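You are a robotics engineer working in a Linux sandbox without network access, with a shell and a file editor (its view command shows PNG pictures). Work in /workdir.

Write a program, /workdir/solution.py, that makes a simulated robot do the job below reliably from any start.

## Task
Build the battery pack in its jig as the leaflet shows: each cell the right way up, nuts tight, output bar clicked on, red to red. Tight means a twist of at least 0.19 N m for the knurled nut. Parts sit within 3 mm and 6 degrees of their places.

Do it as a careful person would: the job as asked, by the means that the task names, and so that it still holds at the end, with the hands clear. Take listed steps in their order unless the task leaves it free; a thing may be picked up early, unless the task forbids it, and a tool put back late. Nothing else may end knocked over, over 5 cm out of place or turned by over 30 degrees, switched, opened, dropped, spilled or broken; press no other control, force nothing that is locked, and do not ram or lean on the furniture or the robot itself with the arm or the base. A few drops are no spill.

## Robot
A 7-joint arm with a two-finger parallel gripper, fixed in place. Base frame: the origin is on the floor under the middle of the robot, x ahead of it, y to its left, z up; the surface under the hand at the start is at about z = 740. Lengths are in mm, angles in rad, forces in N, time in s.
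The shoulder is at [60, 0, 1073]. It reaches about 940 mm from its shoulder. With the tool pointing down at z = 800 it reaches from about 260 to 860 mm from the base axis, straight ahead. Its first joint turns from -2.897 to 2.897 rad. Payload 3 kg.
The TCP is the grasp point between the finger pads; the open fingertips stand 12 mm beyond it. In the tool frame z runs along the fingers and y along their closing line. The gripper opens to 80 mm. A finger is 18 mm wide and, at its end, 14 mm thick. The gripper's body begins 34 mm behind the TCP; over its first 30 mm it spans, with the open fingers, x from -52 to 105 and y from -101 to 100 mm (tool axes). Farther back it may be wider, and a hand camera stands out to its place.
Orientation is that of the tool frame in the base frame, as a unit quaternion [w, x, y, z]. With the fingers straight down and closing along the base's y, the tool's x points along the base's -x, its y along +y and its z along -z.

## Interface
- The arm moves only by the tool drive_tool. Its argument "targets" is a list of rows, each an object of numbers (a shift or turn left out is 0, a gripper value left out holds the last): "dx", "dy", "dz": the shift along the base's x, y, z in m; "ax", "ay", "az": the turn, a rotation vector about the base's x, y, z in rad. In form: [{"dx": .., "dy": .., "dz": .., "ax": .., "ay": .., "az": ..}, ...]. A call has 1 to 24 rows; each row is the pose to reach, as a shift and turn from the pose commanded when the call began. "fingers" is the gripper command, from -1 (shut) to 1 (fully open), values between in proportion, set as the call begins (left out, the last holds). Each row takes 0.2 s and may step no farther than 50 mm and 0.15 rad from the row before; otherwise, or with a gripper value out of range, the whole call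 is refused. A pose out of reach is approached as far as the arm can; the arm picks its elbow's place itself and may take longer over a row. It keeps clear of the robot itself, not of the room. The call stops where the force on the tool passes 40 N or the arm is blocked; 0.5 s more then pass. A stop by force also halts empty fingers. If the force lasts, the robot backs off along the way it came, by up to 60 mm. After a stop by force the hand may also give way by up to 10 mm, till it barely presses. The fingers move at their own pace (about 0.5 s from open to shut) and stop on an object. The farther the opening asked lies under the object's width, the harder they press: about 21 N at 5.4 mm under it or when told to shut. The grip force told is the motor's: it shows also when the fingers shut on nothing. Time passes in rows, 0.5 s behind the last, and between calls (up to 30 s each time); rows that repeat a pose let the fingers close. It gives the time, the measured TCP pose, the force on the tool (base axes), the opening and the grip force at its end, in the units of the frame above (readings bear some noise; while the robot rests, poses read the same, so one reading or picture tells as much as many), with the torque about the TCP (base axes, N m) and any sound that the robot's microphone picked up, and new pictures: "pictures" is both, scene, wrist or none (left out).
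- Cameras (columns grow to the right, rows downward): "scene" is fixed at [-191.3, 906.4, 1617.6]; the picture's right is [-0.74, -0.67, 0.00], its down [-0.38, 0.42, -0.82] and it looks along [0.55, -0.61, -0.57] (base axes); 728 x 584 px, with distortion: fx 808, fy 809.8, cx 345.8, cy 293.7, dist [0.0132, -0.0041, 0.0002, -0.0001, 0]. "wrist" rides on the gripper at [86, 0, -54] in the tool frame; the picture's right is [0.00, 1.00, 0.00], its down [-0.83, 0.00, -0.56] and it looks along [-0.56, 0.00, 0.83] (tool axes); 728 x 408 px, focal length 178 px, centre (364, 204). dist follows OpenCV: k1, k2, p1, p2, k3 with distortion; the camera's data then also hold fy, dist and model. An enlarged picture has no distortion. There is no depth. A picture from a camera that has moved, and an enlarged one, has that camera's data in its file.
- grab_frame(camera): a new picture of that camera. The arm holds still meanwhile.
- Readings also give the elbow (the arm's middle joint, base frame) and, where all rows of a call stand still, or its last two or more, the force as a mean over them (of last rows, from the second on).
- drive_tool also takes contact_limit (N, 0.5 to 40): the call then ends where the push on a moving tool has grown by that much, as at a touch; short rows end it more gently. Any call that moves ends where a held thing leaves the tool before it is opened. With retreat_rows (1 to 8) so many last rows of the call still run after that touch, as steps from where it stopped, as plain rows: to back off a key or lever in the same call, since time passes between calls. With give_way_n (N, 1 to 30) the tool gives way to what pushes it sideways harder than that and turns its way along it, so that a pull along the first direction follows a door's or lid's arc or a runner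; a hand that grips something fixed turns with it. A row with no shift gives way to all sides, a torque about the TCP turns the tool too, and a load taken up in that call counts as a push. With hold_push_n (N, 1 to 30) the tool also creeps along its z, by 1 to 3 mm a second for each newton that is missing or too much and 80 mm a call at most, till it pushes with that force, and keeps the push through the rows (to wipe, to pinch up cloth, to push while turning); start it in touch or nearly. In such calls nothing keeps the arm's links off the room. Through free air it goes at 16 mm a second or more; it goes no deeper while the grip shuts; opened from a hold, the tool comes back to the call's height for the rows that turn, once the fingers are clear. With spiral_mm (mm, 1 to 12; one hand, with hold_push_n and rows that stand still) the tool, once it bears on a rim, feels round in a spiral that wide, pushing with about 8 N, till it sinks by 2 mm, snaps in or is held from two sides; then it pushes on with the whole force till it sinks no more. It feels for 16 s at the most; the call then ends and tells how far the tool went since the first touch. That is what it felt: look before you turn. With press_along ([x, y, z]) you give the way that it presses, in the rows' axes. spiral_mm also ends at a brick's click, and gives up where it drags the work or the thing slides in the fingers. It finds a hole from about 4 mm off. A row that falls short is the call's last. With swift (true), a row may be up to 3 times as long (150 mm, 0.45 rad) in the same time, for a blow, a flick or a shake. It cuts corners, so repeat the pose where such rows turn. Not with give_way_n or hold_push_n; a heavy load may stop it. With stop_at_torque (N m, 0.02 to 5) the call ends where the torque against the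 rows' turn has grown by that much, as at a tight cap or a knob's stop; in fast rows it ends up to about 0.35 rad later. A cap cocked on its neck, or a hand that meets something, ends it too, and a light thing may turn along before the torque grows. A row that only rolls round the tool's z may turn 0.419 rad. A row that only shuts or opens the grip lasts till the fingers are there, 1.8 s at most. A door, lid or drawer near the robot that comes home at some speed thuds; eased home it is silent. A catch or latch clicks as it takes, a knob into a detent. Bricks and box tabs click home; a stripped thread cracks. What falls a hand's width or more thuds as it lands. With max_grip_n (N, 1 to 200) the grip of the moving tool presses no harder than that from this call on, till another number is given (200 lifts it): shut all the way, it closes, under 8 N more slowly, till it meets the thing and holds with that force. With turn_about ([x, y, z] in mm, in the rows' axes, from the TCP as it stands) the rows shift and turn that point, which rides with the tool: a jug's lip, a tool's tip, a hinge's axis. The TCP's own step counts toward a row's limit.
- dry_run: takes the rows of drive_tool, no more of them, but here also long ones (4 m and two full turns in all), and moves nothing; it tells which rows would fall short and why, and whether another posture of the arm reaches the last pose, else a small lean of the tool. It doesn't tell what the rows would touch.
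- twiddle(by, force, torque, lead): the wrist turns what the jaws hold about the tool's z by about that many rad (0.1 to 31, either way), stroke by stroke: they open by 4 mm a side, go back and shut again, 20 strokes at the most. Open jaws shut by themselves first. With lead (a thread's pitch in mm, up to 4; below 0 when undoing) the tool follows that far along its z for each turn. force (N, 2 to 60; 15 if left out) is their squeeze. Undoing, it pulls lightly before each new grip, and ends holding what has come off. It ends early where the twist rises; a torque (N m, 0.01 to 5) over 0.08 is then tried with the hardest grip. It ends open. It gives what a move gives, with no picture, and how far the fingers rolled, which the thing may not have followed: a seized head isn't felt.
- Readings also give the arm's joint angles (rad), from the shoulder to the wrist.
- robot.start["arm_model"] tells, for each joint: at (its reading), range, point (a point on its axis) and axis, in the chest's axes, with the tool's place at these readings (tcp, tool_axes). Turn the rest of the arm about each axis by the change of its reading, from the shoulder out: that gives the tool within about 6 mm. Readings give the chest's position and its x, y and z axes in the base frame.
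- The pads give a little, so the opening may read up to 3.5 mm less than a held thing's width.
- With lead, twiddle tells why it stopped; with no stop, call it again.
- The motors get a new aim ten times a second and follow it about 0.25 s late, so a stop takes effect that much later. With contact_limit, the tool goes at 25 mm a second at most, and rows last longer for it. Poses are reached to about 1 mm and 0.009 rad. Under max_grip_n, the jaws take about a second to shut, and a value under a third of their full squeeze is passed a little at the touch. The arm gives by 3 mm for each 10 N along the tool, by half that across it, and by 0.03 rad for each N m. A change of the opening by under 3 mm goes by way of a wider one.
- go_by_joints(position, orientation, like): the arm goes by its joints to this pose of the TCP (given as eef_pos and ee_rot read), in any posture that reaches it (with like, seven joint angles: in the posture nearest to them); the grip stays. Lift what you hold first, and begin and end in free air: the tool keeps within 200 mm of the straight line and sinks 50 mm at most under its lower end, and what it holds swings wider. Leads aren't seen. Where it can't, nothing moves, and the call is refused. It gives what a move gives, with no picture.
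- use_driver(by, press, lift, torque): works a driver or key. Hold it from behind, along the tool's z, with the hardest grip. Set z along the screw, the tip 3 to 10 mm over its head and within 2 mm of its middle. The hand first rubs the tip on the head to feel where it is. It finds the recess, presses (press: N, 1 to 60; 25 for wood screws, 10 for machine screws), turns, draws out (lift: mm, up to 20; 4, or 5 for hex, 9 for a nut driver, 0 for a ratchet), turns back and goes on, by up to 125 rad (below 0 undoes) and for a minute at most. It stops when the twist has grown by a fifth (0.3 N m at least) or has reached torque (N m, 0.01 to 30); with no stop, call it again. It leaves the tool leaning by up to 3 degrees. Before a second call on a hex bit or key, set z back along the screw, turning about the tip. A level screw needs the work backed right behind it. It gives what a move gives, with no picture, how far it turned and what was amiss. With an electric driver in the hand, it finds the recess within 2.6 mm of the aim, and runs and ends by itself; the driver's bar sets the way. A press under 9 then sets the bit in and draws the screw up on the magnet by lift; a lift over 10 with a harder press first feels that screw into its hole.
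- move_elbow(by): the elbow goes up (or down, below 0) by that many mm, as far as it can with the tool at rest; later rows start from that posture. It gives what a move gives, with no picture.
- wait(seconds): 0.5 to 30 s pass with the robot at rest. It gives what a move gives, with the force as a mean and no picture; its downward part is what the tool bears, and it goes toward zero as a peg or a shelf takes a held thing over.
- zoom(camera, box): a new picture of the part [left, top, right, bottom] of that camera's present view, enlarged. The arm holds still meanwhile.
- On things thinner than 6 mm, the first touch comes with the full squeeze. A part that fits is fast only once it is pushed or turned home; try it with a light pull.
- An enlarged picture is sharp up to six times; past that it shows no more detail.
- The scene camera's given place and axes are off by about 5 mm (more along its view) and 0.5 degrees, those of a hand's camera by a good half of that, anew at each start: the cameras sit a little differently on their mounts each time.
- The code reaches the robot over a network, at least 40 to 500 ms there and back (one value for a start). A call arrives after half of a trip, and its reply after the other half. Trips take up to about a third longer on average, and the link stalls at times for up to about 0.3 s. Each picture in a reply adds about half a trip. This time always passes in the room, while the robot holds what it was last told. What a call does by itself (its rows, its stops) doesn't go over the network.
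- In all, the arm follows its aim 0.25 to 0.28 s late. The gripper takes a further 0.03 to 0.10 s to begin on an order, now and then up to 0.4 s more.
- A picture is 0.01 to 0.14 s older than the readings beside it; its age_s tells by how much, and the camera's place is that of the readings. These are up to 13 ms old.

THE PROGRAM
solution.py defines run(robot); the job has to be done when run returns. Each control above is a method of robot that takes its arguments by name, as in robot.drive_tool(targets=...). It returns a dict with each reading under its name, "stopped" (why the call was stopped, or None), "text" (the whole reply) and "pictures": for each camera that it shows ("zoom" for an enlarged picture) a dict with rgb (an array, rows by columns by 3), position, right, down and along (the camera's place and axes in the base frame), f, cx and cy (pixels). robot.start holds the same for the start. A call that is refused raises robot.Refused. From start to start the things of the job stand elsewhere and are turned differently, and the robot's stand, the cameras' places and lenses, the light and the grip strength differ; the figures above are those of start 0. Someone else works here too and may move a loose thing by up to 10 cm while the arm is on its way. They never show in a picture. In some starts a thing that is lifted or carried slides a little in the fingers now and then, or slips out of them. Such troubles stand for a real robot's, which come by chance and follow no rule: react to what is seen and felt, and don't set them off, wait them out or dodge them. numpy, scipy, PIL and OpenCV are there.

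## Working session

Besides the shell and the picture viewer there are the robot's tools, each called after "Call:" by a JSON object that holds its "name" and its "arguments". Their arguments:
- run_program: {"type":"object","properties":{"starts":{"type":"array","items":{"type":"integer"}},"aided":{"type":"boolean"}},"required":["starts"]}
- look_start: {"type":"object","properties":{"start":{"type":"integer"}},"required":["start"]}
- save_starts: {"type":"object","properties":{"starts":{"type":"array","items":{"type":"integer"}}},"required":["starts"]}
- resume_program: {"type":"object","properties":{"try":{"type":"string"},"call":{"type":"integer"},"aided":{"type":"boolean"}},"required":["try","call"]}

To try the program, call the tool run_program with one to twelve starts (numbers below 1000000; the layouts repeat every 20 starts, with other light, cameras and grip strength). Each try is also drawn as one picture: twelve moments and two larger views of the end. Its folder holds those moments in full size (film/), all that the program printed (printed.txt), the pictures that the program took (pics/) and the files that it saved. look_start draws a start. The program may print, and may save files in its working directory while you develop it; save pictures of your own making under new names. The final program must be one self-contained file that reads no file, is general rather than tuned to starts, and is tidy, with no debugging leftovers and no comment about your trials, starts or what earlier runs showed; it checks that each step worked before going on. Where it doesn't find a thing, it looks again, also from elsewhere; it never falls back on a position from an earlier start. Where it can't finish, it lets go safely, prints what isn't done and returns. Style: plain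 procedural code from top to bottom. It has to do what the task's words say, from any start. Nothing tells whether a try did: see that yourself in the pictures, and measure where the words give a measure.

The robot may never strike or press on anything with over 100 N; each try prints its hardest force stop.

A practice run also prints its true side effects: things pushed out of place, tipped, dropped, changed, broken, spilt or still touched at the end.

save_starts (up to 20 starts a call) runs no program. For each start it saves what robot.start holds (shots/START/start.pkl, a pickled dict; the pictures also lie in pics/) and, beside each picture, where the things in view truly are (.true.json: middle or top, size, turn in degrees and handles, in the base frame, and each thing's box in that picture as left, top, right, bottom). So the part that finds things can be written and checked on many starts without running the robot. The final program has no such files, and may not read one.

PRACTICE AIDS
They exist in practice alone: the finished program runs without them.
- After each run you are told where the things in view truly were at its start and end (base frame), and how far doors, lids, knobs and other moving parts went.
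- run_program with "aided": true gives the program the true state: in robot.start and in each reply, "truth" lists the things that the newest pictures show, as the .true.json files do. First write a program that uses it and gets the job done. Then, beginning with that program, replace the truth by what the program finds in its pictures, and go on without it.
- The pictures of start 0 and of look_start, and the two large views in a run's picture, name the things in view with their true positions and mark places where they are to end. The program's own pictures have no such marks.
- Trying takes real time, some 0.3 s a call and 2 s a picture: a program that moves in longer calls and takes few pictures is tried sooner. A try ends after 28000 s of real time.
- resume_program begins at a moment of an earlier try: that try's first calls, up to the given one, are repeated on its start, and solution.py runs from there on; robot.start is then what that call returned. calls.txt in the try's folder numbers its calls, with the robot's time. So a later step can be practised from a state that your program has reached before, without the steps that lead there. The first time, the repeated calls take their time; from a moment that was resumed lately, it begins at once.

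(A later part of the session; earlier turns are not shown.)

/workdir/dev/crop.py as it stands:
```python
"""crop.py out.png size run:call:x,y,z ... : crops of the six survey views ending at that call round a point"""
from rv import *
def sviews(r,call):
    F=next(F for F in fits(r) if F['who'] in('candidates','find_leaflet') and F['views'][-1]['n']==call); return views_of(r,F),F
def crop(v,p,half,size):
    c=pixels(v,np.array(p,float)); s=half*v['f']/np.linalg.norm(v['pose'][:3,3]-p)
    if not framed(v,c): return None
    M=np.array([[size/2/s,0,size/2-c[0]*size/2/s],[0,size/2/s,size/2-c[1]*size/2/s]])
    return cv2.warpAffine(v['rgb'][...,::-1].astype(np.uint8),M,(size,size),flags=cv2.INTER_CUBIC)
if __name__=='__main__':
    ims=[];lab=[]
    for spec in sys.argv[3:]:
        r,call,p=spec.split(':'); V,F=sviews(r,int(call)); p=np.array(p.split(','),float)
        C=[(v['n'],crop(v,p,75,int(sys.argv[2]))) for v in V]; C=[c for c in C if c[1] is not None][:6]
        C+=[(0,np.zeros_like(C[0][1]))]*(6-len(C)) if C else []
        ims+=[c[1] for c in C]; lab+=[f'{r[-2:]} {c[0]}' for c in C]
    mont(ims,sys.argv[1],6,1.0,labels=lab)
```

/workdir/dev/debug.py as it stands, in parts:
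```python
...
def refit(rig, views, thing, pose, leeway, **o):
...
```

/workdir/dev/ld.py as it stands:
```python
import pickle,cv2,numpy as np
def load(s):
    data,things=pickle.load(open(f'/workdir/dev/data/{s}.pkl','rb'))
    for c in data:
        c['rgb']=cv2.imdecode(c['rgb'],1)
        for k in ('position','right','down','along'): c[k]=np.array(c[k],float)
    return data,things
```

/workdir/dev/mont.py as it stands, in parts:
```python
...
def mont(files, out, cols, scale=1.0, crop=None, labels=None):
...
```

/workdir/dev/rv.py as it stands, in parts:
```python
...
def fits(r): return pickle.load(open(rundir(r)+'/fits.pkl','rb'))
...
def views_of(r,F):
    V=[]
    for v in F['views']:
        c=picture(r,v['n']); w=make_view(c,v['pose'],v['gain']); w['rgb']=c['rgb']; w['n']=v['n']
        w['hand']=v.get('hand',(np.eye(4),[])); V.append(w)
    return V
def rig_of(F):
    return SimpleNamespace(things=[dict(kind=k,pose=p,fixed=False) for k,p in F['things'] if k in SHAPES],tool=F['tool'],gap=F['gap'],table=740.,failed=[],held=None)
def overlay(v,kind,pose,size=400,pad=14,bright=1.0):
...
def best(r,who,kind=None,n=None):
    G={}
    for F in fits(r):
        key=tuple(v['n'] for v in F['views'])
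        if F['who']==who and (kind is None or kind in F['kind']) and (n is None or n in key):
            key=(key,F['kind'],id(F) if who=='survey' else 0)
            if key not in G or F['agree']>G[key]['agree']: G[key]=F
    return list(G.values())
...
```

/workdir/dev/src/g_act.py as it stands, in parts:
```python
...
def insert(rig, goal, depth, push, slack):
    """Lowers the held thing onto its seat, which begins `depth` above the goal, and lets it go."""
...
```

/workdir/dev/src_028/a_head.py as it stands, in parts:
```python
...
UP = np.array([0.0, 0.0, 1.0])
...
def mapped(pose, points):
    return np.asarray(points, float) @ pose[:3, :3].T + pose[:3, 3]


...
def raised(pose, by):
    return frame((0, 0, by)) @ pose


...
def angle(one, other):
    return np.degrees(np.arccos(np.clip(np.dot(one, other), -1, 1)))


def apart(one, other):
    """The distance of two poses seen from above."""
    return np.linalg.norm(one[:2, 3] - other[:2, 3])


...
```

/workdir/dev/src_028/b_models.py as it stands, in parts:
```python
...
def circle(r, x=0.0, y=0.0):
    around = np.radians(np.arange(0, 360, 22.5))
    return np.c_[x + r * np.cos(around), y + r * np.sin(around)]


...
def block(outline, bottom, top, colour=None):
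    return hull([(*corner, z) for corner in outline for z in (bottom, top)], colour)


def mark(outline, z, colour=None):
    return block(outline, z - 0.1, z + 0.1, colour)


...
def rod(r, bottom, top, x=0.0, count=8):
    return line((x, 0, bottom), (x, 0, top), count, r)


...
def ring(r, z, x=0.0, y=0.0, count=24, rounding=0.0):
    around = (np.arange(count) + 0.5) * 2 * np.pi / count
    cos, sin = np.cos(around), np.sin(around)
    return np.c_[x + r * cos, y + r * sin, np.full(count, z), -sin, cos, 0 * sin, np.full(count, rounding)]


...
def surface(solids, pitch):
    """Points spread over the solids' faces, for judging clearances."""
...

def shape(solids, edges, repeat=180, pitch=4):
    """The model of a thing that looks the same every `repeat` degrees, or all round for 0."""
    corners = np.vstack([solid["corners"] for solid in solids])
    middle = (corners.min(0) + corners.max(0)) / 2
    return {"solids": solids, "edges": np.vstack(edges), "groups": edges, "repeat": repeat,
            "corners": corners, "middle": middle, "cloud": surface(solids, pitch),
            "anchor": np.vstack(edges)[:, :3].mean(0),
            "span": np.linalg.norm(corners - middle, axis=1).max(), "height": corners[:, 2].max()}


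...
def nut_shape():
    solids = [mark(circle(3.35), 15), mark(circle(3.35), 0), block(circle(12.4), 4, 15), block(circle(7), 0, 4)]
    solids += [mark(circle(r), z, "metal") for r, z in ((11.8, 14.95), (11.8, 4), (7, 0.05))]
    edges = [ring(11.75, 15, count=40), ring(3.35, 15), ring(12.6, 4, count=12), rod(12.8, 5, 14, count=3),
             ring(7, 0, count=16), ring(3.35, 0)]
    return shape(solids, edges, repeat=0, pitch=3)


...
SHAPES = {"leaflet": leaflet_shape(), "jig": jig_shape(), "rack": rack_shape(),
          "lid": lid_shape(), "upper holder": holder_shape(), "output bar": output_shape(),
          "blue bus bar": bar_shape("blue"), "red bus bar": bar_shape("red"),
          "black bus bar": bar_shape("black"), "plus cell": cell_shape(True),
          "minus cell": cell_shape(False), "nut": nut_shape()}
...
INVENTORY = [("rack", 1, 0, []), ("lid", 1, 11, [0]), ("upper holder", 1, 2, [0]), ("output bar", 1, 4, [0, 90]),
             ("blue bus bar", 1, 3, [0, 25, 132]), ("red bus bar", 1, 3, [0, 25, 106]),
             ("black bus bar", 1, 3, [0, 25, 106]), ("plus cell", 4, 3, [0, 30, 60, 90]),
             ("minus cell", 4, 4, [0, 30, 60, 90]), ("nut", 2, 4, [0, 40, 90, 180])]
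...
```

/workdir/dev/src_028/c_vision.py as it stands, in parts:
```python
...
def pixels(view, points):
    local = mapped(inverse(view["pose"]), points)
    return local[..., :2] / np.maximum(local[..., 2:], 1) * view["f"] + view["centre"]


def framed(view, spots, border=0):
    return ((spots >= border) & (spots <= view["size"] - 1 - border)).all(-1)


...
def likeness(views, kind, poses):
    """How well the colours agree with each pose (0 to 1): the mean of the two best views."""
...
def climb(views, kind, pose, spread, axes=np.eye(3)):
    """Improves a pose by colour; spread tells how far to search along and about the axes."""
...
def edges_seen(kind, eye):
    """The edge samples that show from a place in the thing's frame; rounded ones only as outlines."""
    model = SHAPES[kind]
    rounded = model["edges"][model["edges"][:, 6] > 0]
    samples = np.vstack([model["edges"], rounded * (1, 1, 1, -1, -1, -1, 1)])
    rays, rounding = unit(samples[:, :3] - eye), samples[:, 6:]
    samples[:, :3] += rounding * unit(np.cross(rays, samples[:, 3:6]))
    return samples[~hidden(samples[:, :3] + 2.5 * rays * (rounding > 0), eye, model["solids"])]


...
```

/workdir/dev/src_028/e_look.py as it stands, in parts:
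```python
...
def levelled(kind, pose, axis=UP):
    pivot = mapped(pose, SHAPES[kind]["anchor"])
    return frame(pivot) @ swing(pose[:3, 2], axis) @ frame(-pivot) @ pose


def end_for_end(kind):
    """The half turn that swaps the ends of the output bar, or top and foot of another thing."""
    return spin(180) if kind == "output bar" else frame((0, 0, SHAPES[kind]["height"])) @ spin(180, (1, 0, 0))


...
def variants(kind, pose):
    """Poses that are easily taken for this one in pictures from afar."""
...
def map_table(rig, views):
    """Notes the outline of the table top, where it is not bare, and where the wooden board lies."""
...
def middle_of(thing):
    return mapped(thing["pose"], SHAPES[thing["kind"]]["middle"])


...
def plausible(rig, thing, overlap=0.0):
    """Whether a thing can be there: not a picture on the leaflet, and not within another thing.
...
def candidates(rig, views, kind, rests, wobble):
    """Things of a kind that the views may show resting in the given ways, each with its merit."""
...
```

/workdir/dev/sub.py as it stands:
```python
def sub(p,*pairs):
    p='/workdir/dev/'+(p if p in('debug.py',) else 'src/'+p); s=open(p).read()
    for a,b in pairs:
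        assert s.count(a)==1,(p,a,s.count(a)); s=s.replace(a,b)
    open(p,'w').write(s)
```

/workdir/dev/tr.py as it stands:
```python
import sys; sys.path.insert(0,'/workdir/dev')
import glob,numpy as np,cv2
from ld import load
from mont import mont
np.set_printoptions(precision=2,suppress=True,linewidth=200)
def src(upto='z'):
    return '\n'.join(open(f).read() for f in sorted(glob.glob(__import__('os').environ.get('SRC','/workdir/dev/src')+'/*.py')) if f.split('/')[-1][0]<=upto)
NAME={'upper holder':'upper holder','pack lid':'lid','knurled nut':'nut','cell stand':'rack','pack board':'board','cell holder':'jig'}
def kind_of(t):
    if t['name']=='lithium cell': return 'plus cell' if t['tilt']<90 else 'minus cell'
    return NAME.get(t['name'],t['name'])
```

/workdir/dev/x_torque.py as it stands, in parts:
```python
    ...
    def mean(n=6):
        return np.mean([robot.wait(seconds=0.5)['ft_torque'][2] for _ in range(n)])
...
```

```bash
cd /workdir; export OMP_NUM_THREADS=1; python3 dev/rv.py dev/m1.png 4 330 028_start51:pin_down:823 028_start47:pin_down:1209 && python3 dev/crop.py dev/m2.png 220 028_start56:420:517,-319,752 028_start59:615:689,42,754; python3 dev/t_pin3.py 028_start51:823 028_start47:1209:1227; cat dev/t_fall.py | head -50
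```

```text
028_start51 1 823 nut a68 c100 e0.5/-2.1 t0/180 | low [(1.0, 'nut')]
028_start47 2 1209 nut a63 c81 e0.2/-2.7 t0/180; 1227 nut a82 c74 e0.8/-2.5 t0/180 | low [(0.74, 'nut'), (0.81, 'nut')]
from t_plan import *
CASES=[('plus cell',90),('minus cell',90),('red bus bar',106),('blue bus bar',132),('nut',90),('nut',180),('output bar',90)]
for kind,tip in eval("CASES["+sys.argv[1]+"]"):
  for hd,r in ((0,500),(90,500),(180,700),(250,450)):
    R=rig_for(5); R.doubted=[]; seat=next(s for k,s in JOBS if k==kind)
    at=polar(r,-38,740); R.things=[x for x in R.things if apart(x['pose'],frame(at))>130 or x['fixed']]; R.board=R.board[np.linalg.norm(R.board[:,:2]-at[:2],axis=1)>120]
    th=dict(kind=kind,pose=frame(at)@spin(hd)@lying(kind,tip,0),fixed=False); R.things.append(th); out=[]
    for _ in range(7):
        txt,th,again=step(R,kind,seat,th); out.append(re.sub(r' at \[.*?\]| c7|^\S+ +','',txt))
        if not again: break
    print(kind,tip,hd,r,' > '.join(out),flush=True)
```

View /workdir/dev/m1.png

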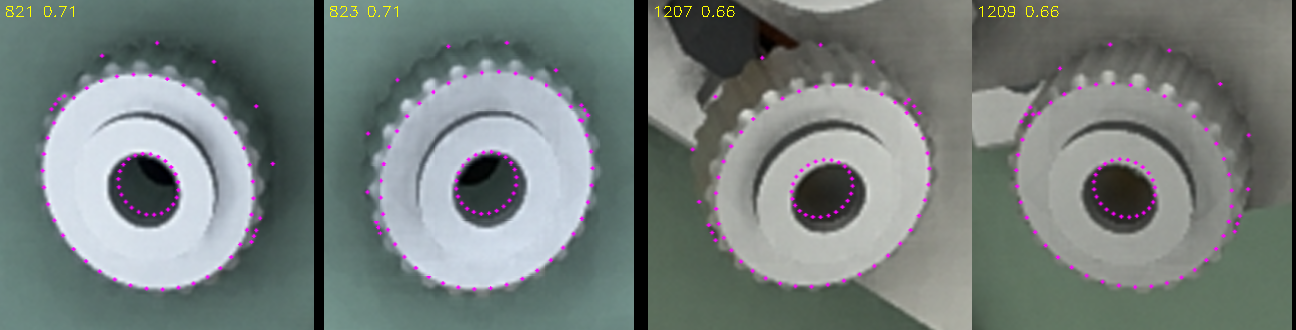

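View /workdir/dev/m2.png

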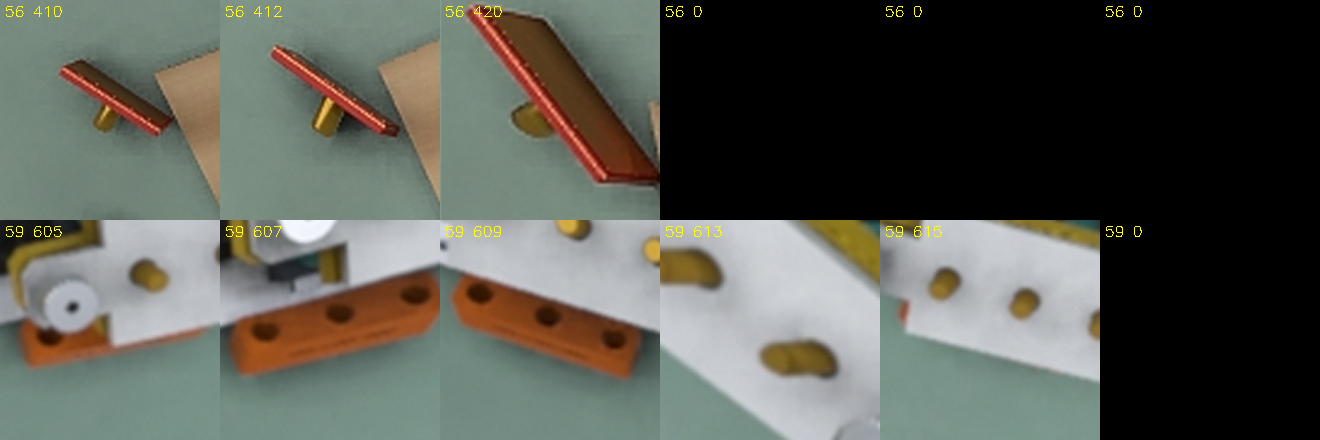

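```bash
cd /workdir; export OMP_NUM_THREADS=1; python3 - <<'E'
import sys; sys.path.insert(0,'/workdir/dev')
from sub import sub
sub('dev/src/b_models.py',
('''def shape(solids, edges, repeat=180, pitch=4):
    """The model of a thing that looks the same every `repeat` degrees, or all round for 0."""
    corners = np.vstack([solid["corners"] for solid in solids])
    middle = (corners.min(0) + corners.max(0)) / 2
    return {"solids": solids, "edges": np.vstack(edges), "groups": edges, "repeat": repeat,
''','''def shape(solids, edges, underside=(), repeat=180, pitch=4):
    """The model of a thing that looks the same every `repeat` degrees, or all round for 0.

    The edges of the underside show only from below.
    """
    corners = np.vstack([solid["corners"] for solid in solids])
    middle = (corners.min(0) + corners.max(0)) / 2
    return {"solids": solids, "edges": np.vstack(edges), "underside": underside, "repeat": repeat,
'''),
('''             ring(7, 0, count=16), ring(3.35, 0)]
    return shape(solids, edges, repeat=0, pitch=3)''','''             ring(7, 0, count=16)]
    return shape(solids, edges, [ring(11.75, 4, count=40), ring(3.9, 0)], repeat=0, pitch=3)'''))
sub('dev/src/c_vision.py',
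('''    samples = np.vstack([model["edges"], rounded * (1, 1, 1, -1, -1, -1, 1)])
''','''    samples = np.vstack([model["edges"], rounded * (1, 1, 1, -1, -1, -1, 1), *model["underside"] * int(eye[2] < 0)])
'''))
E
cat dev/tr.py | head -30; python3 dev/t_pin3.py 028_start51:823 028_start47:1209:1227; grep -n "pin_down ->" runs/028_*/log.txt | grep -a "true tilt 1[0-9][0-9]" | cut -c1-210 | grep -v minus | head -40
```

```text
import sys; sys.path.insert(0,'/workdir/dev')
import glob,numpy as np,cv2
from ld import load
from mont import mont
np.set_printoptions(precision=2,suppress=True,linewidth=200)
def src(upto='z'):
    return '\n'.join(open(f).read() for f in sorted(glob.glob(__import__('os').environ.get('SRC','/workdir/dev/src')+'/*.py')) if f.split('/')[-1][0]<=upto)
NAME={'upper holder':'upper holder','pack lid':'lid','knurled nut':'nut','cell stand':'rack','pack board':'board','cell holder':'jig'}
def kind_of(t):
    if t['name']=='lithium cell': return 'plus cell' if t['tilt']<90 else 'minus cell'
    return NAME.get(t['name'],t['name'])
028_start51 1 823 nut a68 c100 e0.5/-2.1 t0/180 | low [(1.0, 'nut')]
028_start47 2 1209 nut a63 c81 e0.2/-2.7 t0/180; 1227 nut a82 c74 e0.8/-2.5 t0/180 | low [(0.74, 'nut'), (0.81, 'nut')]
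runs/028_start40/log.txt:299:[156 294s] pin_down -> (np.True_, '[492.2 344.8 745.2] tilt 0.0 yaw -4.3 err [-0.8 -0.2  0.5] true tilt 180 yaw -89.0') (0.1s)
runs/028_start40/log.txt:347:[178 333s] pin_down -> (np.True_, '[548.7 298.3 745.1] tilt 0.0 yaw -25.7 err [-0.3  0.3  0.4] true tilt 180 yaw -89.0') (0.2s)
runs/028_start40/log.txt:406:[211 388s] pin_down -> (np.True_, '[491.5 391.6 745.4] tilt 0.0 yaw -0.3 err [-0.5 -0.4  0.7] true tilt 180 yaw -89.0') (0.2s)
runs/028_start40/log.txt:455:[234 429s] pin_down -> (np.True_, '[547.  439.1 745.4] tilt 0.0 yaw 3.5 err [-1.   0.1  0.7] true tilt 180 yaw -89.0') (0.2s)
runs/028_start40/log.txt:952:[474 837s] pin_down -> (np.False_, '[619.2 120.2 820.5] tilt 5.6 yaw 89.6 err [-119.7   78.5   77. ] true tilt 178 yaw -102.0') (0.7s)
runs/028_start40/log.txt:977:[492 874s] pin_down -> (np.True_, '[739.   41.4 741.9] tilt 3.9 yaw 78.4 err [-0.1 -0.5 -1.5] true tilt 178 yaw -102.0') (0.9s)
runs/028_start43/log.txt:291:[144 279s] pin_down -> (np.True_, '[642.4 450.8 745.4] tilt 0.0 yaw -7.3 err [ 0.4 -0.2  0.7] true tilt 180 yaw -90.0') (0.3s)
runs/028_start43/log.txt:332:[163 313s] pin_down -> (np.True_, '[649.8 232.8 749.5] tilt 0.0 yaw 96.2 err [ 0.8 -0.2 -0.2] true tilt 180 yaw -101.0') (0.3s)
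runs/028_start43/log.txt:354:[181 348s] pin_down -> (np.True_, '[649.7 232.7 749.9] tilt 0.0 yaw 99.8 err [ 0.7 -0.3  0.2] true tilt 180 yaw -101.0') (0.2s)
runs/028_start43/log.txt:362:[185 355s] pin_down -> (np.True_, '[698.4 403.9 744.9] tilt 0.0 yaw 13.3 err [ 0.4 -0.2  0.2] true tilt 180 yaw -90.0') (0.3s)
runs/028_start43/log.txt:433:[218 423s] pin_down -> (np.True_, '[642.3 497.9 745.6] tilt 0.0 yaw 43.5 err [ 0.3 -0.1  0.9] true tilt 180 yaw -90.0') (0.1s)
runs/028_start43/log.txt:875:[360 736s] pin_down -> (np.True_, '[438.7 466.1 740. ] tilt 0.0 yaw 148.1 err [-0.3  0.1  0.3] true tilt 180 yaw -172.0') (0.2s)
runs/028_start43/log.txt:940:[383 778s] pin_down -> (np.True_, '[698.6 545.  744.8] tilt 0.0 yaw 7.2 err [0.6 0.  0.1] true tilt 180 yaw -90.0') (0.9s)
runs/028_start43/log.txt:990:[403 813s] pin_down -> (np.True_, '[512.3 501.5 739.9] tilt 0.6 yaw 60.9 err [ 0.9 -0.4  0.2] true tilt 180 yaw -70.0') (0.3s)
runs/028_start43/log.txt:1489:[636 1242s] pin_down -> (np.False_, '[660.1 273.  825.1] tilt 44.8 yaw 85.2 err [0.7 7.9 4.6] true tilt 123 yaw 90.0') (3.4s)
runs/028_start43/log.txt:1510:[654 1290s] pin_down -> (np.True_, '[668.  249.5 837.6] tilt 123.7 yaw -89.2 err [-0.1 -0.2  0.1] true tilt 123 yaw 90.0') (0.1s)
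runs/028_start45/log.txt:119:[48 96s] pin_down -> (np.False_, '[585.9 150.5 755.6] tilt 38.2 yaw 91.0 err [ -41.  -127.8    3.1] true tilt 180 yaw -90.0') (0.7s)
runs/028_start45/log.txt:729:[266 537s] pin_down -> (np.True_, '[577.6 345.6 745. ] tilt 0.0 yaw 10.0 err [-0.4 -0.4  0.3] true tilt 180 yaw -90.0') (0.4s)
runs/028_start45/log.txt:801:[300 598s] pin_down -> (np.True_, '[577.5 345.1 745.1] tilt 0.0 yaw 7.0 err [ 0.5 -0.9  0.4] true tilt 180 yaw -91.0') (0.4s)
runs/028_start45/log.txt:848:[321 637s] pin_down -> (np.True_, '[633.5 298.6 744.6] tilt 0.0 yaw -6.3 err [ 0.5 -0.4 -0.1] true tilt 180 yaw -90.0') (0.2s)
runs/028_start45/log.txt:901:[348 680s] pin_down -> (np.True_, '[577.7 392.7 745.1] tilt 0.0 yaw 16.4 err [-0.3 -0.3  0.4] true tilt 180 yaw -90.0') (0.2s)
runs/028_start45/log.txt:953:[374 725s] pin_down -> (np.True_, '[633.8 439.4 745. ] tilt 0.0 yaw 14.4 err [-0.3 -0.6  0.3] true tilt 180 yaw -90.0') (0.1s)
runs/028_start45/log.txt:993:[392 756s] pin_down -> (np.True_, '[641.2  79.6 749.7] tilt 0.0 yaw 103.0 err [ 0.3 -0.4  0. ] true tilt 180 yaw -112.0') (0.1s)
runs/028_start45/log.txt:1015:[410 788s] pin_down -> (np.True_, '[641.3  79.5 749.8] tilt 0.0 yaw 115.1 err [ 0.3 -0.5  0.1] true tilt 180 yaw -112.0') (0.4s)
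runs/028_start47/log.txt:1280:[311 724s] pin_down -> (np.True_, '[647.7 495.3 815.1] tilt 179.7 yaw 47.3 err [-0.5 -0.6  0.2] true tilt 180 yaw -90.0') (3.5s)
runs/028_start47/log.txt:1337:[331 761s] pin_down -> (np.True_, '[477.7 464.7 810.4] tilt 179.6 yaw -141.2 err [-0.5 -1.1  0.4] true tilt 179 yaw -78.0') (0.2s)
runs/028_start47/log.txt:1717:[451 1015s] pin_down -> (np.True_, '[591.4 401.2 744.8] tilt 0.0 yaw 28.9 err [-0.6 -0.8  0.1] true tilt 180 yaw -90.0') (0.3s)
runs/028_start47/log.txt:1775:[483 1072s] pin_down -> (np.True_, '[647.5 354.3 745.1] tilt 0.0 yaw 23.4 err [-0.5 -0.7  0.4] true tilt 180 yaw -90.0') (0.1s)
runs/028_start47/log.txt:1829:[511 1122s] pin_down -> (np.True_, '[591.6 448.4 745. ] tilt 0.0 yaw 12.4 err [-0.4 -0.6  0.3] true tilt 180 yaw -90.0') (0.1s)
runs/028_start47/log.txt:2596:[675 1487s] pin_down -> (np.False_, '[598.7 121.2 765.7] tilt 45.3 yaw 93.6 err [23.4  0.4  5.5] true tilt 180 yaw -96.0') (1.1s)
runs/028_start47/log.txt:4078:[1121 2389s] pin_down -> (np.False_, '[616.2  87.1 835.5] tilt 96.6 yaw 99.5 err [-38.2 -22.9  -4.4] true tilt 180 yaw -37.0') (3.7s)
runs/028_start47/log.txt:4199:[1165 2476s] pin_down -> (False, '[819.5 126.1 751.3] tilt 74.3 yaw -89.5 err [180.6  16.2 -85.6] true tilt 180 yaw -37.0') (1.3s)
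runs/028_start47/log.txt:4253:[1169 2484s] pin_down -> (np.False_, '[617.2 267.3 843.5] tilt 84.2 yaw 148.7 err [-29.1 150.9   5.3] true tilt 180 yaw -37.0') (2.0s)
runs/028_start47/log.txt:4322:[1187 2530s] pin_down -> (np.False_, '[838.2 151.2 760.3] tilt 97.8 yaw -103.5 err [184.8  43.4 -79.7] true tilt 180 yaw -37.0') (2.2s)
runs/028_start47/log.txt:4376:[1191 2537s] pin_down -> (np.False_, '[617.3 249.5 831.1] tilt 90.8 yaw 90.1 err [-36.2 140.5  -8. ] true tilt 180 yaw -37.0') (2.3s)
runs/028_start47/log.txt:4445:[1209 2595s] pin_down -> (np.True_, '[646.1 109.1 828.8] tilt 0.0 yaw -16.3 err [ 0.1  0.1 -2.7] true tilt 180 yaw -37.0') (2.4s)
runs/028_start47/log.txt:4538:[1227 2636s] pin_down -> (np.True_, '[619.7 251.3 829. ] tilt 0.0 yaw 93.5 err [-0.3 -0.7 -2.5] true tilt 180 yaw 32.0') (2.2s)
runs/028_start47/log.txt:4607:[1245 2672s] pin_down -> (np.True_, '[619.8 251.2 828.9] tilt 0.0 yaw 88.9 err [-0.2 -0.8 -2.6] true tilt 180 yaw 32.0') (2.2s)
runs/028_start48/log.txt:1710:[471 1303s] pin_down -> (np.True_, '[653.7 320.8 745.2] tilt 0.0 yaw -8.5 err [-0.3 -0.2  0.5] true tilt 180 yaw -90.0') (0.1s)
runs/028_start48/log.txt:1757:[492 1344s] pin_down -> (np.True_, '[653.6 367.8 745.3] tilt 0.0 yaw -19.0 err [-0.4 -0.2  0.6] true tilt 180 yaw -90.0') (0.1s)Traceback (most recent call last):
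  File "<stdin>", line 3, in <module>
  File "/workdir/dev/sub.py", line 2, in sub
    p='/workdir/dev/'+(p if p in('debug.py',) else 'src/'+p); s=open(p).read()
                                                                ~~~~^^^
FileNotFoundError: [Errno 2] No such file or directory: '/workdir/dev/src/dev/src/b_models.py'
```

```bash
cd /workdir; export OMP_NUM_THREADS=1; python3 - <<'E'
import sys; sys.path.insert(0,'/workdir/dev')
from sub import sub
sub('b_models.py',
('''def shape(solids, edges, repeat=180, pitch=4):
    """The model of a thing that looks the same every `repeat` degrees, or all round for 0."""
    corners = np.vstack([solid["corners"] for solid in solids])
    middle = (corners.min(0) + corners.max(0)) / 2
    return {"solids": solids, "edges": np.vstack(edges), "groups": edges, "repeat": repeat,
''','''def shape(solids, edges, underside=(), repeat=180, pitch=4):
    """The model of a thing that looks the same every `repeat` degrees, or all round for 0.

    The edges of the underside show only from below.
    """
    corners = np.vstack([solid["corners"] for solid in solids])
    middle = (corners.min(0) + corners.max(0)) / 2
    return {"solids": solids, "edges": np.vstack(edges), "underside": underside, "repeat": repeat,
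'''),
('''             ring(7, 0, count=16), ring(3.35, 0)]
    return shape(solids, edges, repeat=0, pitch=3)''','''             ring(7, 0, count=16)]
    return shape(solids, edges, [ring(11.75, 4, count=40), ring(3.9, 0)], repeat=0, pitch=3)'''))
sub('c_vision.py',
('''    samples = np.vstack([model["edges"], rounded * (1, 1, 1, -1, -1, -1, 1)])
''','''    samples = np.vstack([model["edges"], rounded * (1, 1, 1, -1, -1, -1, 1), *model["underside"] * int(eye[2] < 0)])
'''))
E
python3 dev/t_pin3.py 028_start51:823 028_start47:1209:1227:1245
cat > dev/t_nutflip.py <<'E'
from rv import *
ims=[];lab=[]
for spec in sys.argv[1:]:
    r,n=spec.split(':'); F=best(r,'pin_down',None,int(n))[0]; W=views_of(r,F); rig=rig_of(F); th=dict(kind='nut',pose=F['pose'],fixed=False)
    for name,start in (('up',levelled('nut',F['pose'])),('flip',raised(levelled('nut',F['pose'])@end_for_end('nut'),0)),('flip+3',raised(levelled('nut',F['pose'])@end_for_end('nut'),4))):
        a,p=refit(rig,W,th,start,[6,6,6,.3,.3,.3]); print(spec,name,round(a,2),mapped(p,SHAPES['nut']['middle']),round(angle(p[:3,2],UP)))
    for v in W: ims.append(overlay(v,'nut',p,300)); lab.append(f'{a:.2f}')
mont(ims,'/workdir/dev/m1.png',4,1.0,labels=lab)
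E
cd dev; python3 t_nutflip.py 028_start51:823 028_start47:1209
```

```text
028_start51 1 823 nut a68 c100 e0.5/-2.1 t0/180 | low [(1.0, 'nut')]
028_start47 3 1209 nut a70 c72 e0.3/0.8 t178/180; 1227 nut a83 c73 e0.7/-2.4 t0/180; 1245 nut a84 c73 e0.8/-2.6 t0/180 | low [(0.72, 'nut'), (0.73, 'nut')]
028_start51:823 up 0.69 [ 431.79 -220.39  744.94] 1
028_start51:823 flip 0.68 [ 431.97 -220.6   748.45] 178
028_start51:823 flip+3 0.68 [ 431.95 -220.6   748.47] 178
028_start47:1209 up 0.65 [646.17 109.12 836.28] 0
028_start47:1209 flip 0.69 [646.22 109.03 839.89] 178
028_start47:1209 flip+3 0.68 [646.23 109.02 839.89] 178
```

View /workdir/dev/m1.png

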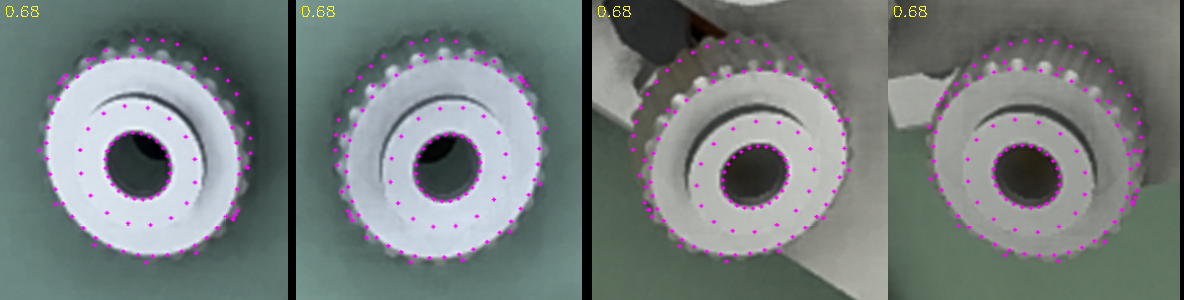

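```bash
cd /workdir/dev; export OMP_NUM_THREADS=1; cat > t_rings.py <<'E'
from rv import *
for spec in sys.argv[1:]:
    r,n=spec.split(':'); F=best(r,'pin_down',None,int(n))[0]; W=views_of(r,F); rig=rig_of(F); th=dict(kind='nut',pose=F['pose'],fixed=False)
    a,p=refit(rig,W,th,raised(levelled('nut',F['pose'])@end_for_end('nut'),4),[6,6,6,.001,.001,.3])
    print(spec,'origin',p[:3,3])
    for rs,zs in (((11.5,11.75,12),(4,)),((3.7,3.9,4.1),(0,)),((7.6,7.9,8.2,8.5),(0,2.5))):
      for z in zs:
        out=[]
        for rr in rs:
            SHAPES['x']=shape([block(circle(rr-.3),z+.2,z+6)],[ring(rr,z,count=40)],repeat=0) if z!=2.5 else shape([block(circle(rr-.3),0,z+6)],[ring(rr,z,count=80)],repeat=0)
            b,q=refit(rig,W,dict(kind='x'),p,[.3,.3,2,.001,.001,.001],search=1); out.append(f'r{rr} a{b:.2f} z{mapped(q,[0,0,z])[2]:.1f}')
        print('  ',z,out)
E
python3 t_rings.py 028_start51:823 028_start47:1227
```

```text
028_start51:823 origin [ 431.89 -220.46  756.06]
   4 ['r11.5 a0.66 z753.3', 'r11.75 a0.97 z752.4', 'r12 a0.97 z751.8']
   0 ['r3.7 a0.99 z755.8', 'r3.9 a1.00 z755.6', 'r4.1 a0.86 z755.2']
   0 ['r7.6 a0.62 z754.8', 'r7.9 a0.60 z756.0', 'r8.2 a0.46 z757.4', 'r8.5 a0.44 z755.0']
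   2.5 ['r7.6 a0.63 z754.7', 'r7.9 a0.59 z752.5', 'r8.2 a0.52 z753.5', 'r8.5 a0.44 z754.6']
028_start47:1227 origin [619.75 251.38 847.69]
   4 ['r11.5 a0.76 z844.4', 'r11.75 a0.93 z844.0', 'r12 a0.80 z843.6']
   0 ['r3.7 a0.97 z847.2', 'r3.9 a1.00 z847.1', 'r4.1 a1.00 z847.1']
   0 ['r7.6 a0.81 z846.9', 'r7.9 a0.79 z847.0', 'r8.2 a0.70 z846.8', 'r8.5 a0.49 z847.0']
   2.5 ['r7.6 a0.85 z846.6', 'r7.9 a0.63 z844.6', 'r8.2 a0.77 z845.4', 'r8.5 a0.63 z845.8']
```

```bash
cd /workdir; export OMP_NUM_THREADS=1; python3 - <<'E'
import sys; sys.path.insert(0,'/workdir/dev')
from sub import sub
sub('b_models.py',
('''def shape(solids, edges, underside=(), repeat=180, pitch=4):''','''def shape(solids, edges, underside=None, repeat=180, pitch=4):'''),
('''    The edges of the underside show only from below.
''','''    If other edges show from below than from above, `underside` lists them.
'''),
('''    return {"solids": solids, "edges": np.vstack(edges), "underside": underside, "repeat": repeat,
            "corners": corners, "middle": middle, "cloud": surface(solids, pitch),
            "anchor": np.vstack(edges)[:, :3].mean(0),
''','''    return {"solids": solids, "edges": np.vstack(edges), "underside": np.vstack(underside or edges),
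            "corners": corners, "middle": middle, "cloud": surface(solids, pitch),
            "anchor": np.vstack(edges)[:, :3].mean(0), "repeat": repeat,
'''),
('''    solids = [mark(circle(3.35), 15), mark(circle(3.35), 0), block(circle(12.4), 4, 15), block(circle(7), 0, 4)]
    solids += [mark(circle(r), z, "metal") for r, z in ((11.8, 14.95), (11.8, 4), (7, 0.05))]
    edges = [ring(11.75, 15, count=40), ring(3.35, 15), ring(12.6, 4, count=12), rod(12.8, 5, 14, count=3),
             ring(7, 0, count=16)]
    return shape(solids, edges, [ring(11.75, 4, count=40), ring(3.9, 0)], repeat=0, pitch=3)''',
'''    solids = [mark(circle(3.35), 15), mark(circle(3.9), 0), block(circle(12.4), 3, 15), block(circle(7.8), 0, 3)]
    solids += [mark(circle(r), z, "metal") for r, z in ((11.8, 14.95), (11.8, 3), (7.8, 0.05))]
    both = [rod(12.8, 5, 14, count=3), ring(7.8, 0, count=16)]
    edges = [ring(11.75, 15, count=40), ring(3.35, 15), ring(12.6, 4, count=12), *both]
    underside = [ring(11.8, 3, count=40), ring(3.9, 0, count=32), ring(12.6, 14, count=12), *both]
    return shape(solids, edges, underside, repeat=0, pitch=3)'''))
sub('c_vision.py',
('''    rounded = model["edges"][model["edges"][:, 6] > 0]
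    samples = np.vstack([model["edges"], rounded * (1, 1, 1, -1, -1, -1, 1), *model["underside"] * int(eye[2] < 0)])
''','''    edges = model["edges" if eye[2] > 0 else "underside"]
    samples = np.vstack([edges, edges[edges[:, 6] > 0] * (1, 1, 1, -1, -1, -1, 1)])
'''))
E
python3 dev/t_pin3.py 028_start51:823 028_start47:1209:1227:1245; cd dev; python3 t_nutflip.py 028_start51:823 028_start47:1209 028_start47:1227; python3 - <<'E'
from rv import *
# list nut pin_downs
for d in sorted(glob.glob('/workdir/runs/028_start*')):
    r=d.split('/')[-1]
    if not os.path.isdir(d) if (os:=__import__('os')) else 0: continue
    print(r,[F['views'][1]['n'] for F in best(r,'pin_down','nut')])
E
```

```text
028_start51 1 823 nut a88 c102 e0.4/0.9 t179/180 | low [(1.02, 'nut')]
028_start47 3 1209 nut a91 c79 e0.2/0.2 t180/180; 1227 nut a90 c63 e0.8/0.6 t180/180; 1245 nut a84 c73 e0.8/-2.6 t0/180 | low [(0.63, 'nut'), (0.73, 'nut')]
028_start51:823 up 0.69 [ 431.79 -220.39  744.94] 1
028_start51:823 flip 0.9 [ 431.8  -220.4   747.92] 179
028_start51:823 flip+3 0.88 [ 431.84 -220.38  747.94] 179
028_start47:1209 up 0.65 [646.17 109.12 836.28] 0
028_start47:1209 flip 0.91 [646.11 109.11 839.27] 180
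028_start47:1209 flip+3 0.91 [646.11 109.1  839.27] 180
028_start47:1227 up 0.86 [619.88 251.32 836.48] 1
028_start47:1227 flip 0.89 [619.77 251.3  839.5 ] 180
028_start47:1227 flip+3 0.89 [619.77 251.3  839.51] 180
028_start40 [526, 545, 563, 567, 571, 589, 593, 611]
028_start43 [749, 771, 786, 804]
028_start45 [656, 678, 699, 717]
028_start47 [1103, 1121, 1139, 1165, 1169, 1187, 1191, 1209, 1227, 1245]
028_start48 [1345, 1366, 1384, 1388, 1403, 1421, 1429, 1447, 1451, 1469, 1473, 1491]
028_start51 [712, 745, 762, 780, 801, 805, 823]
028_start54 [1116, 1131, 1149, 1171, 1195, 1210, 1228, 1253]
028_start56 [742, 764, 783, 801]
028_start58 [568, 583, 601, 605, 624, 642]
028_start59 [507, 531, 549, 553]
```

```bash
cd /workdir; export OMP_NUM_THREADS=1; (python3 dev/t_pin3.py 028_start40:526:545:563:567:571:589:593:611 028_start43:749:771:786:804 028_start45:656:678:699:717 028_start47:1103:1121:1139:1165:1169:1187:1191 028_start58:568:583:601:605:624:642 > /tmp/a.txt &  python3 dev/t_pin3.py 028_start48:1345:1366:1384:1388:1403:1421:1429:1447:1451:1469:1473:1491 028_start51:712:745:762:780:801:805 028_start54:1116:1131:1149:1171:1195:1210:1228:1253 028_start56:742:764:783:801 028_start59:507:531:549:553 > /tmp/b.txt; wait); cat /tmp/a.txt /tmp/b.txt | sed 's/ nut / /g'; python3 - <<'E'
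import sys; sys.path.insert(0,'/workdir/dev')
from crop import *
r='028_start56'
V,F=sviews(r,420)
v=[v for v in V if v['n']==420][0]
p=np.array([517,-319,752.]); c=pixels(v,p); print(c)
rgb=v['rgb']*F['views'][0]['gain']
for du,dv in ((10,-10),(20,10),(0,-25),(30,25)):
    print(rgb[int(c[1]+dv),int(c[0]+du)])
E
```

```text
028_start40 8 526 a90 c103 e0.4/0.2 t0/0; 545 a96 c63 e0.4/0.4 t0/0; 563 a96 c62 e0.5/0.2 t0/0; 567 FAIL a49 c73 e298.2/-94.3 t104/0; 571 FAIL a27 c70 e172.2/-6.0 t75/0; 589 FAIL a53 c73 e323.6/-87.5 t75/0; 593 FAIL a39 c72 e161.1/-5.9 t101/0; 611 a91 c85 e1.1/-0.5 t36/36 | low [(0.62, 'nut'), (0.63, 'nut')]
028_start43 4 749 a88 c103 e0.2/0.5 t0/0; 771 a88 c103 e0.9/0.4 t0/0; 786 FAIL a40 c71 e171.7/-2.3 t82/0; 804 a89 c103 e0.0/0.3 t0/0 | low [(0.71, 'nut'), (1.03, 'nut')]
028_start45 4 656 a93 c102 e0.6/0.8 t0/0; 678 a92 c103 e0.3/0.4 t0/0; 699 a93 c81 e0.5/0.5 t0/0; 717 a95 c79 e0.4/-0.1 t0/0 | low [(0.79, 'nut'), (0.81, 'nut')]
028_start47 7 1103 a92 c103 e0.9/1.0 t0/0; 1121 FAIL a46 c71 e45.3/-4.4 t81/180; 1139 a90 c102 e0.6/0.6 t0/0; 1165 FAIL a63 c67 e182.4/-88.6 t98/180; 1169 FAIL a31 c65 e148.4/-4.2 t14/180; 1187 FAIL a55 c73 e184.8/-70.4 t83/180; 1191 FAIL a33 c72 e142.0/-4.5 t99/180 | low [(0.65, 'nut'), (0.67, 'nut')]
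028_start58 6 568 a87 c102 e1.1/0.6 t0/0; 583 a92 c69 e0.9/0.1 t0/0; 601 a92 c69 e0.9/0.0 t0/0; 605 a86 c102 e0.6/0.8 t0/0; 624 a92 c70 e1.3/0.7 t0/0; 642 a92 c70 e1.4/0.5 t0/0 | low [(0.69, 'nut'), (0.69, 'nut')]
028_start48 12 1345 a88 c100 e1.1/1.2 t0/0; 1366 a94 c61 e0.8/0.8 t0/0; 1384 a94 c60 e0.5/0.1 t0/0; 1388 a86 c103 e0.9/1.2 t0/0; 1403 FAIL a39 c76 e173.1/-3.8 t78/0; 1421 a91 c102 e0.5/1.1 t0/0; 1429 FAIL a33 c73 e173.6/-1.7 t83/0; 1447 FAIL a32 c75 e166.0/-15.7 t20/0; 1451 FAIL a44 c73 e166.1/-4.3 t65/0; 1469 FAIL a40 c73 e164.6/-13.4 t90/0; 1473 FAIL a52 c75 e164.3/-13.1 t90/0; 1491 a94 c103 e0.6/0.6 t0/0 | low [(0.6, 'nut'), (0.61, 'nut')]
028_start51 6 712 a88 c102 e0.7/1.1 t0/0; 745 a91 c90 e0.5/1.0 t38/38; 762 FAIL a40 c73 e172.5/-2.0 t81/0; 780 a63 c87 e1.7/-1.9 t40/90; 801 FAIL a32 c48 e18.4/26.6 t96/180; 805 FAIL a41 c74 e172.5/-3.2 t80/0 | low [(0.48, 'nut'), (0.73, 'nut')]
028_start54 8 1116 a92 c100 e1.1/0.6 t0/0; 1131 FAIL a49 c61 e56.4/90.9 t82/34; 1149 a90 c76 e0.9/-1.0 t34/34; 1171 a90 c96 e0.8/1.4 t0/0; 1195 a85 c98 e0.5/0.5 t0/0; 1210 FAIL a42 c73 e167.9/-11.0 t88/0; 1228 a95 c90 e0.2/-0.1 t161/160; 1253 a94 c94 e0.4/0.4 t160/160 | low [(0.61, 'nut'), (0.73, 'nut')]
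028_start56 4 742 a90 c103 e0.1/0.6 t0/0; 764 a84 c103 e0.3/0.6 t0/0; 783 a88 c80 e0.8/-0.2 t20/19; 801 a87 c81 e0.7/0.2 t20/19 | low [(0.8, 'nut'), (0.81, 'nut')]
028_start59 4 507 a79 c103 e0.9/1.3 t0/0; 531 a82 c66 e1.4/0.2 t1/0; 549 a85 c70 e1.2/0.3 t1/0; 553 a70 c101 e1.6/1.5 t0/0 | low [(0.66, 'nut'), (0.7, 'nut')]
[ 34.39 156.03]
[52.34 34.25 15.55]
[86.05 43.27 20.12]
[36.37 22.54  9.15]
[85.16 96.45 90.56]
```

```bash
cd /workdir; export OMP_NUM_THREADS=1; grep -a "^\[7[789][0-9] " runs/028_start51/log.txt | grep -av "  fit\|    \. \|settled" | cut -c1-200; python3 dev/rv.py dev/m1.png 4 300 028_start51:pin_down:780 028_start59:pin_down:553
```

```text
[776 1587s] survey
[776 1587s] survey -> leaflet [860.3 147.8 740.4] tilt 0.0 yaw -1.4 ; rack [609.  445.3 740.6] tilt 0.4 yaw 92.5 ; output bar [751.7  86.  740.3] tilt 0.2 yaw -160.1 err [-0.4 -1.  -0.2] true tilt 0 y
[780 1597s] pin_down nut
[780 1597s] pin_down -> (np.True_, '[588.  -26.  759.9] tilt 90.0 yaw -3.3 err [-0.5  0.5  0.9] true tilt 90 yaw 177.0') (2.9s)
[780 1597s]   seated False [ -32.2 -277.5  -75.2]
[780 1597s] plan_grasp nut
[780 1597s] plan_grasp -> at [-5.17  0.   11.38] pitch 70 open 36.8 [587.3 -37.4 765.1] twist 91 lean 20 (0.2s)
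[780 1597s] pick nut (array([[ 0.34, -0.  ,  0.94, -5.17],
[787 1613s] plan_place 33
[787 1613s] plan_place -> None (0.0s)
[787 1613s] put_down
[788 1615s] look_in_hand
[789 1615s] look_in_hand -> (np.True_, array([-8.31, -0.27,  8.39]), 71) (1.4s)
[789 1615s] plan_put_down
[789 1615s] plan_place 62
[789 1615s] plan_place -> [ 398.8 -217.6  773. ] twist 33 lean 61 (2.0s)
[789 1615s] plan_put_down -> [ 395.5 -217.9  761.7] tilt 10.0 yaw -180.0 err [-193.8 -183.9 -125. ] true tilt 90 yaw 177.0 (2.9s)
[791 1624s] look_in_hand
[792 1624s] look_in_hand -> (np.True_, array([-9.09, -0.11,  8.22]), 71) (1.2s)
```

View /workdir/dev/m1.png

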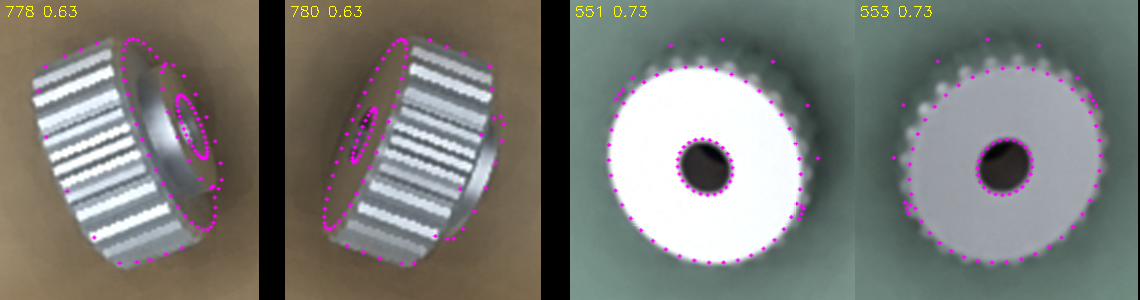

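```bash
cd /workdir/dev; export OMP_NUM_THREADS=1; cat > t_side.py <<'E'
from rv import *
r='028_start51'; F=best(r,'pin_down',None,780)[0]; W=views_of(r,F); rig=rig_of(F); th=dict(kind='nut',pose=F['pose'],fixed=False)
S=SHAPES['nut']['solids']
def model(edges,under): SHAPES['nut']=shape(S,edges,under,repeat=0,pitch=3)
base=[rod(12.8, 5, 14, count=3), ring(7.8, 0, count=16)]
top=[ring(11.75, 15, count=40), ring(3.35, 15)]; und=[ring(11.8, 3, count=40), ring(3.9, 0, count=32)]
for name,e,u in (('now',top+[ring(12.6,4,count=12)],und+[ring(12.6,14,count=12)]),
                 ('3.5',top+[ring(12.6,3.3,count=12)],und+[ring(12.6,14.7,count=12)]),
                 ('3.5x24',top+[ring(12.6,3.3,count=24)],und+[ring(12.6,14.7,count=24)])):
    model(e+base,u+base)
    a,p=refit(rig,W,th,F['pose'],[6,6,6,.3,.3,.3]); print(name,round(a,2),p[:3,3],round(angle(p[:3,2],UP)))
    F0=next(G for G in fits(r) if G['who']=='pin_down' and G['views'][1]['n']==780)
    res=[]
    for start in variants('nut',F0['start']):
        start=climb(W,'nut',start,[4,4,4,.02,.02,.05])[1]; a,p=refit(rig,W,th,start,[6,6,6,.3,.3,.3]); res.append((round(float(a),2),round(angle(p[:3,2],UP)),round(float(likeness(W,'nut',p[None])[0]),2)))
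    print(sorted(res)[::-1][:8])
E
python3 t_side.py
```

```text
now 0.62 [587.93 -26.39 759.36] 93
[(0.64, 40, 0.87), (0.62, 83, 0.83), (0.61, 82, 0.86), (0.6, 49, 0.9), (0.58, 46, 0.75), (0.55, 33, 0.9), (0.55, 27, 0.78), (0.54, 176, 0.81)]
3.5 0.68 [588.19 -26.27 758.63] 93
[(0.6, 83, 0.82), (0.57, 40, 0.87), (0.55, 44, 0.97), (0.55, 22, 0.83), (0.54, 85, 0.8), (0.54, 47, 0.89), (0.54, 46, 0.72), (0.53, 177, 0.83)]
3.5x24 0.68 [588.2  -26.26 758.5 ] 93
[(0.59, 83, 0.86), (0.58, 83, 0.83), (0.57, 90, 0.78), (0.56, 46, 0.7), (0.55, 92, 0.76), (0.55, 42, 0.88), (0.54, 48, 0.91), (0.54, 2, 0.8)]
```

```bash
cd /workdir/dev; export OMP_NUM_THREADS=1; python3 - <<'E'
from sub import sub
sub('b_models.py',('ring(12.6, 4, count=12), *both]','ring(12.6, 3.3, count=12), *both]'),('ring(12.6, 14, count=12), *both]','ring(12.6, 14.7, count=12), *both]'))
E
cat > t_find.py <<'E'
"""t_find.py run call kind x,y,z : reruns the search for one kind on recorded survey views"""
from crop import *
r,call,kind,p=sys.argv[1:5]; p=np.array(p.split(','),float)
V,F=sviews(r,int(call)); rig=rig_of(F); rig.doubted=[]
for t in rig.things: t['fixed']=t['kind']=='jig' or apart(t['pose'],rig.things[0]['pose'])<90 and t['pose'][2,3]>745
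rig.things=[t for t in rig.things if t['kind']!=kind or t['fixed']]
map_table(rig,V); _,_,usual,tips=next(i for i in INVENTORY if i[0]==kind); ims=[];lab=[]
for level,rests in enumerate(([(0,usual)], product(tips, (1, 14)))):
    C=sorted(candidates(rig,V,kind,list(rests),0.12*(level>0)),key=first,reverse=True)
    print(level,[(round(float(m),2),(middle_of(t)-p).round().tolist(),round(angle(t['pose'][:3,2],UP)),bool(plausible(rig,t))) for m,t in C[:5]])
near=[c for c in C if np.linalg.norm(middle_of(c[1])-p)<40]
if near and len(sys.argv)>5:
    t=near[0][1]; print('lk',[round(float(likeness([v],kind,t['pose'][None])[0]),2) for v in V])
    for v in V:
        if framed(v,pixels(v,p)): ims.append(overlay(v,kind,t['pose'],260)); lab.append(str(v['n']))
    mont(ims,sys.argv[5],5,1.0,labels=lab)
E
python3 t_find.py 028_start59 615 "output bar" 689,42,754 m1.png; python3 t_find.py 028_start56 420 "red bus bar" 517,-319,752; python3 rv.py m2.png 4 300 028_start43:pin_down:654; grep -a "pin_down ->" ../runs/028_*/log.txt | grep -a "True_" | grep -aE " tilt (10|11|12|13)[0-9]\.[0-9] " | cut -c1-170
```

```text
0 [(0.39, [-8.0, -30.0, 6.0], 0, True)]
1 [(0.69, [0.0, 0.0, 0.0], 116, True), (0.65, [1.0, -2.0, -6.0], 117, True), (0.53, [198.0, -85.0, 9.0], 97, True), (0.46, [-3.0, -27.0, 5.0], 104, True), (0.45, [-3.0, 26.0, 9.0], 98, True)]
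lk [0.29, 0.71, 0.66, 0.0, 0.14, 0.13]
0 [(0.73, [349.0, 554.0, 5.0], 0, True), (0.56, [51.0, 543.0, 3.0], 0, True), (0.54, [72.0, 542.0, 4.0], 0, True), (0.34, [114.0, 444.0, 0.0], 0, True)]
1 [(0.64, [50.0, 542.0, 15.0], 14, True), (0.63, [53.0, 542.0, 14.0], 41, True), (0.52, [70.0, 532.0, 19.0], 51, True), (0.46, [49.0, 509.0, 26.0], 26, True), (0.45, [70.0, 547.0, 0.0], 33, True)]
../runs/028_start43/log.txt:[654 1290s] pin_down -> (np.True_, '[668.  249.5 837.6] tilt 123.7 yaw -89.2 err [-0.1 -0.2  0.1] true tilt 123 yaw 90.0') (0.1s)
```

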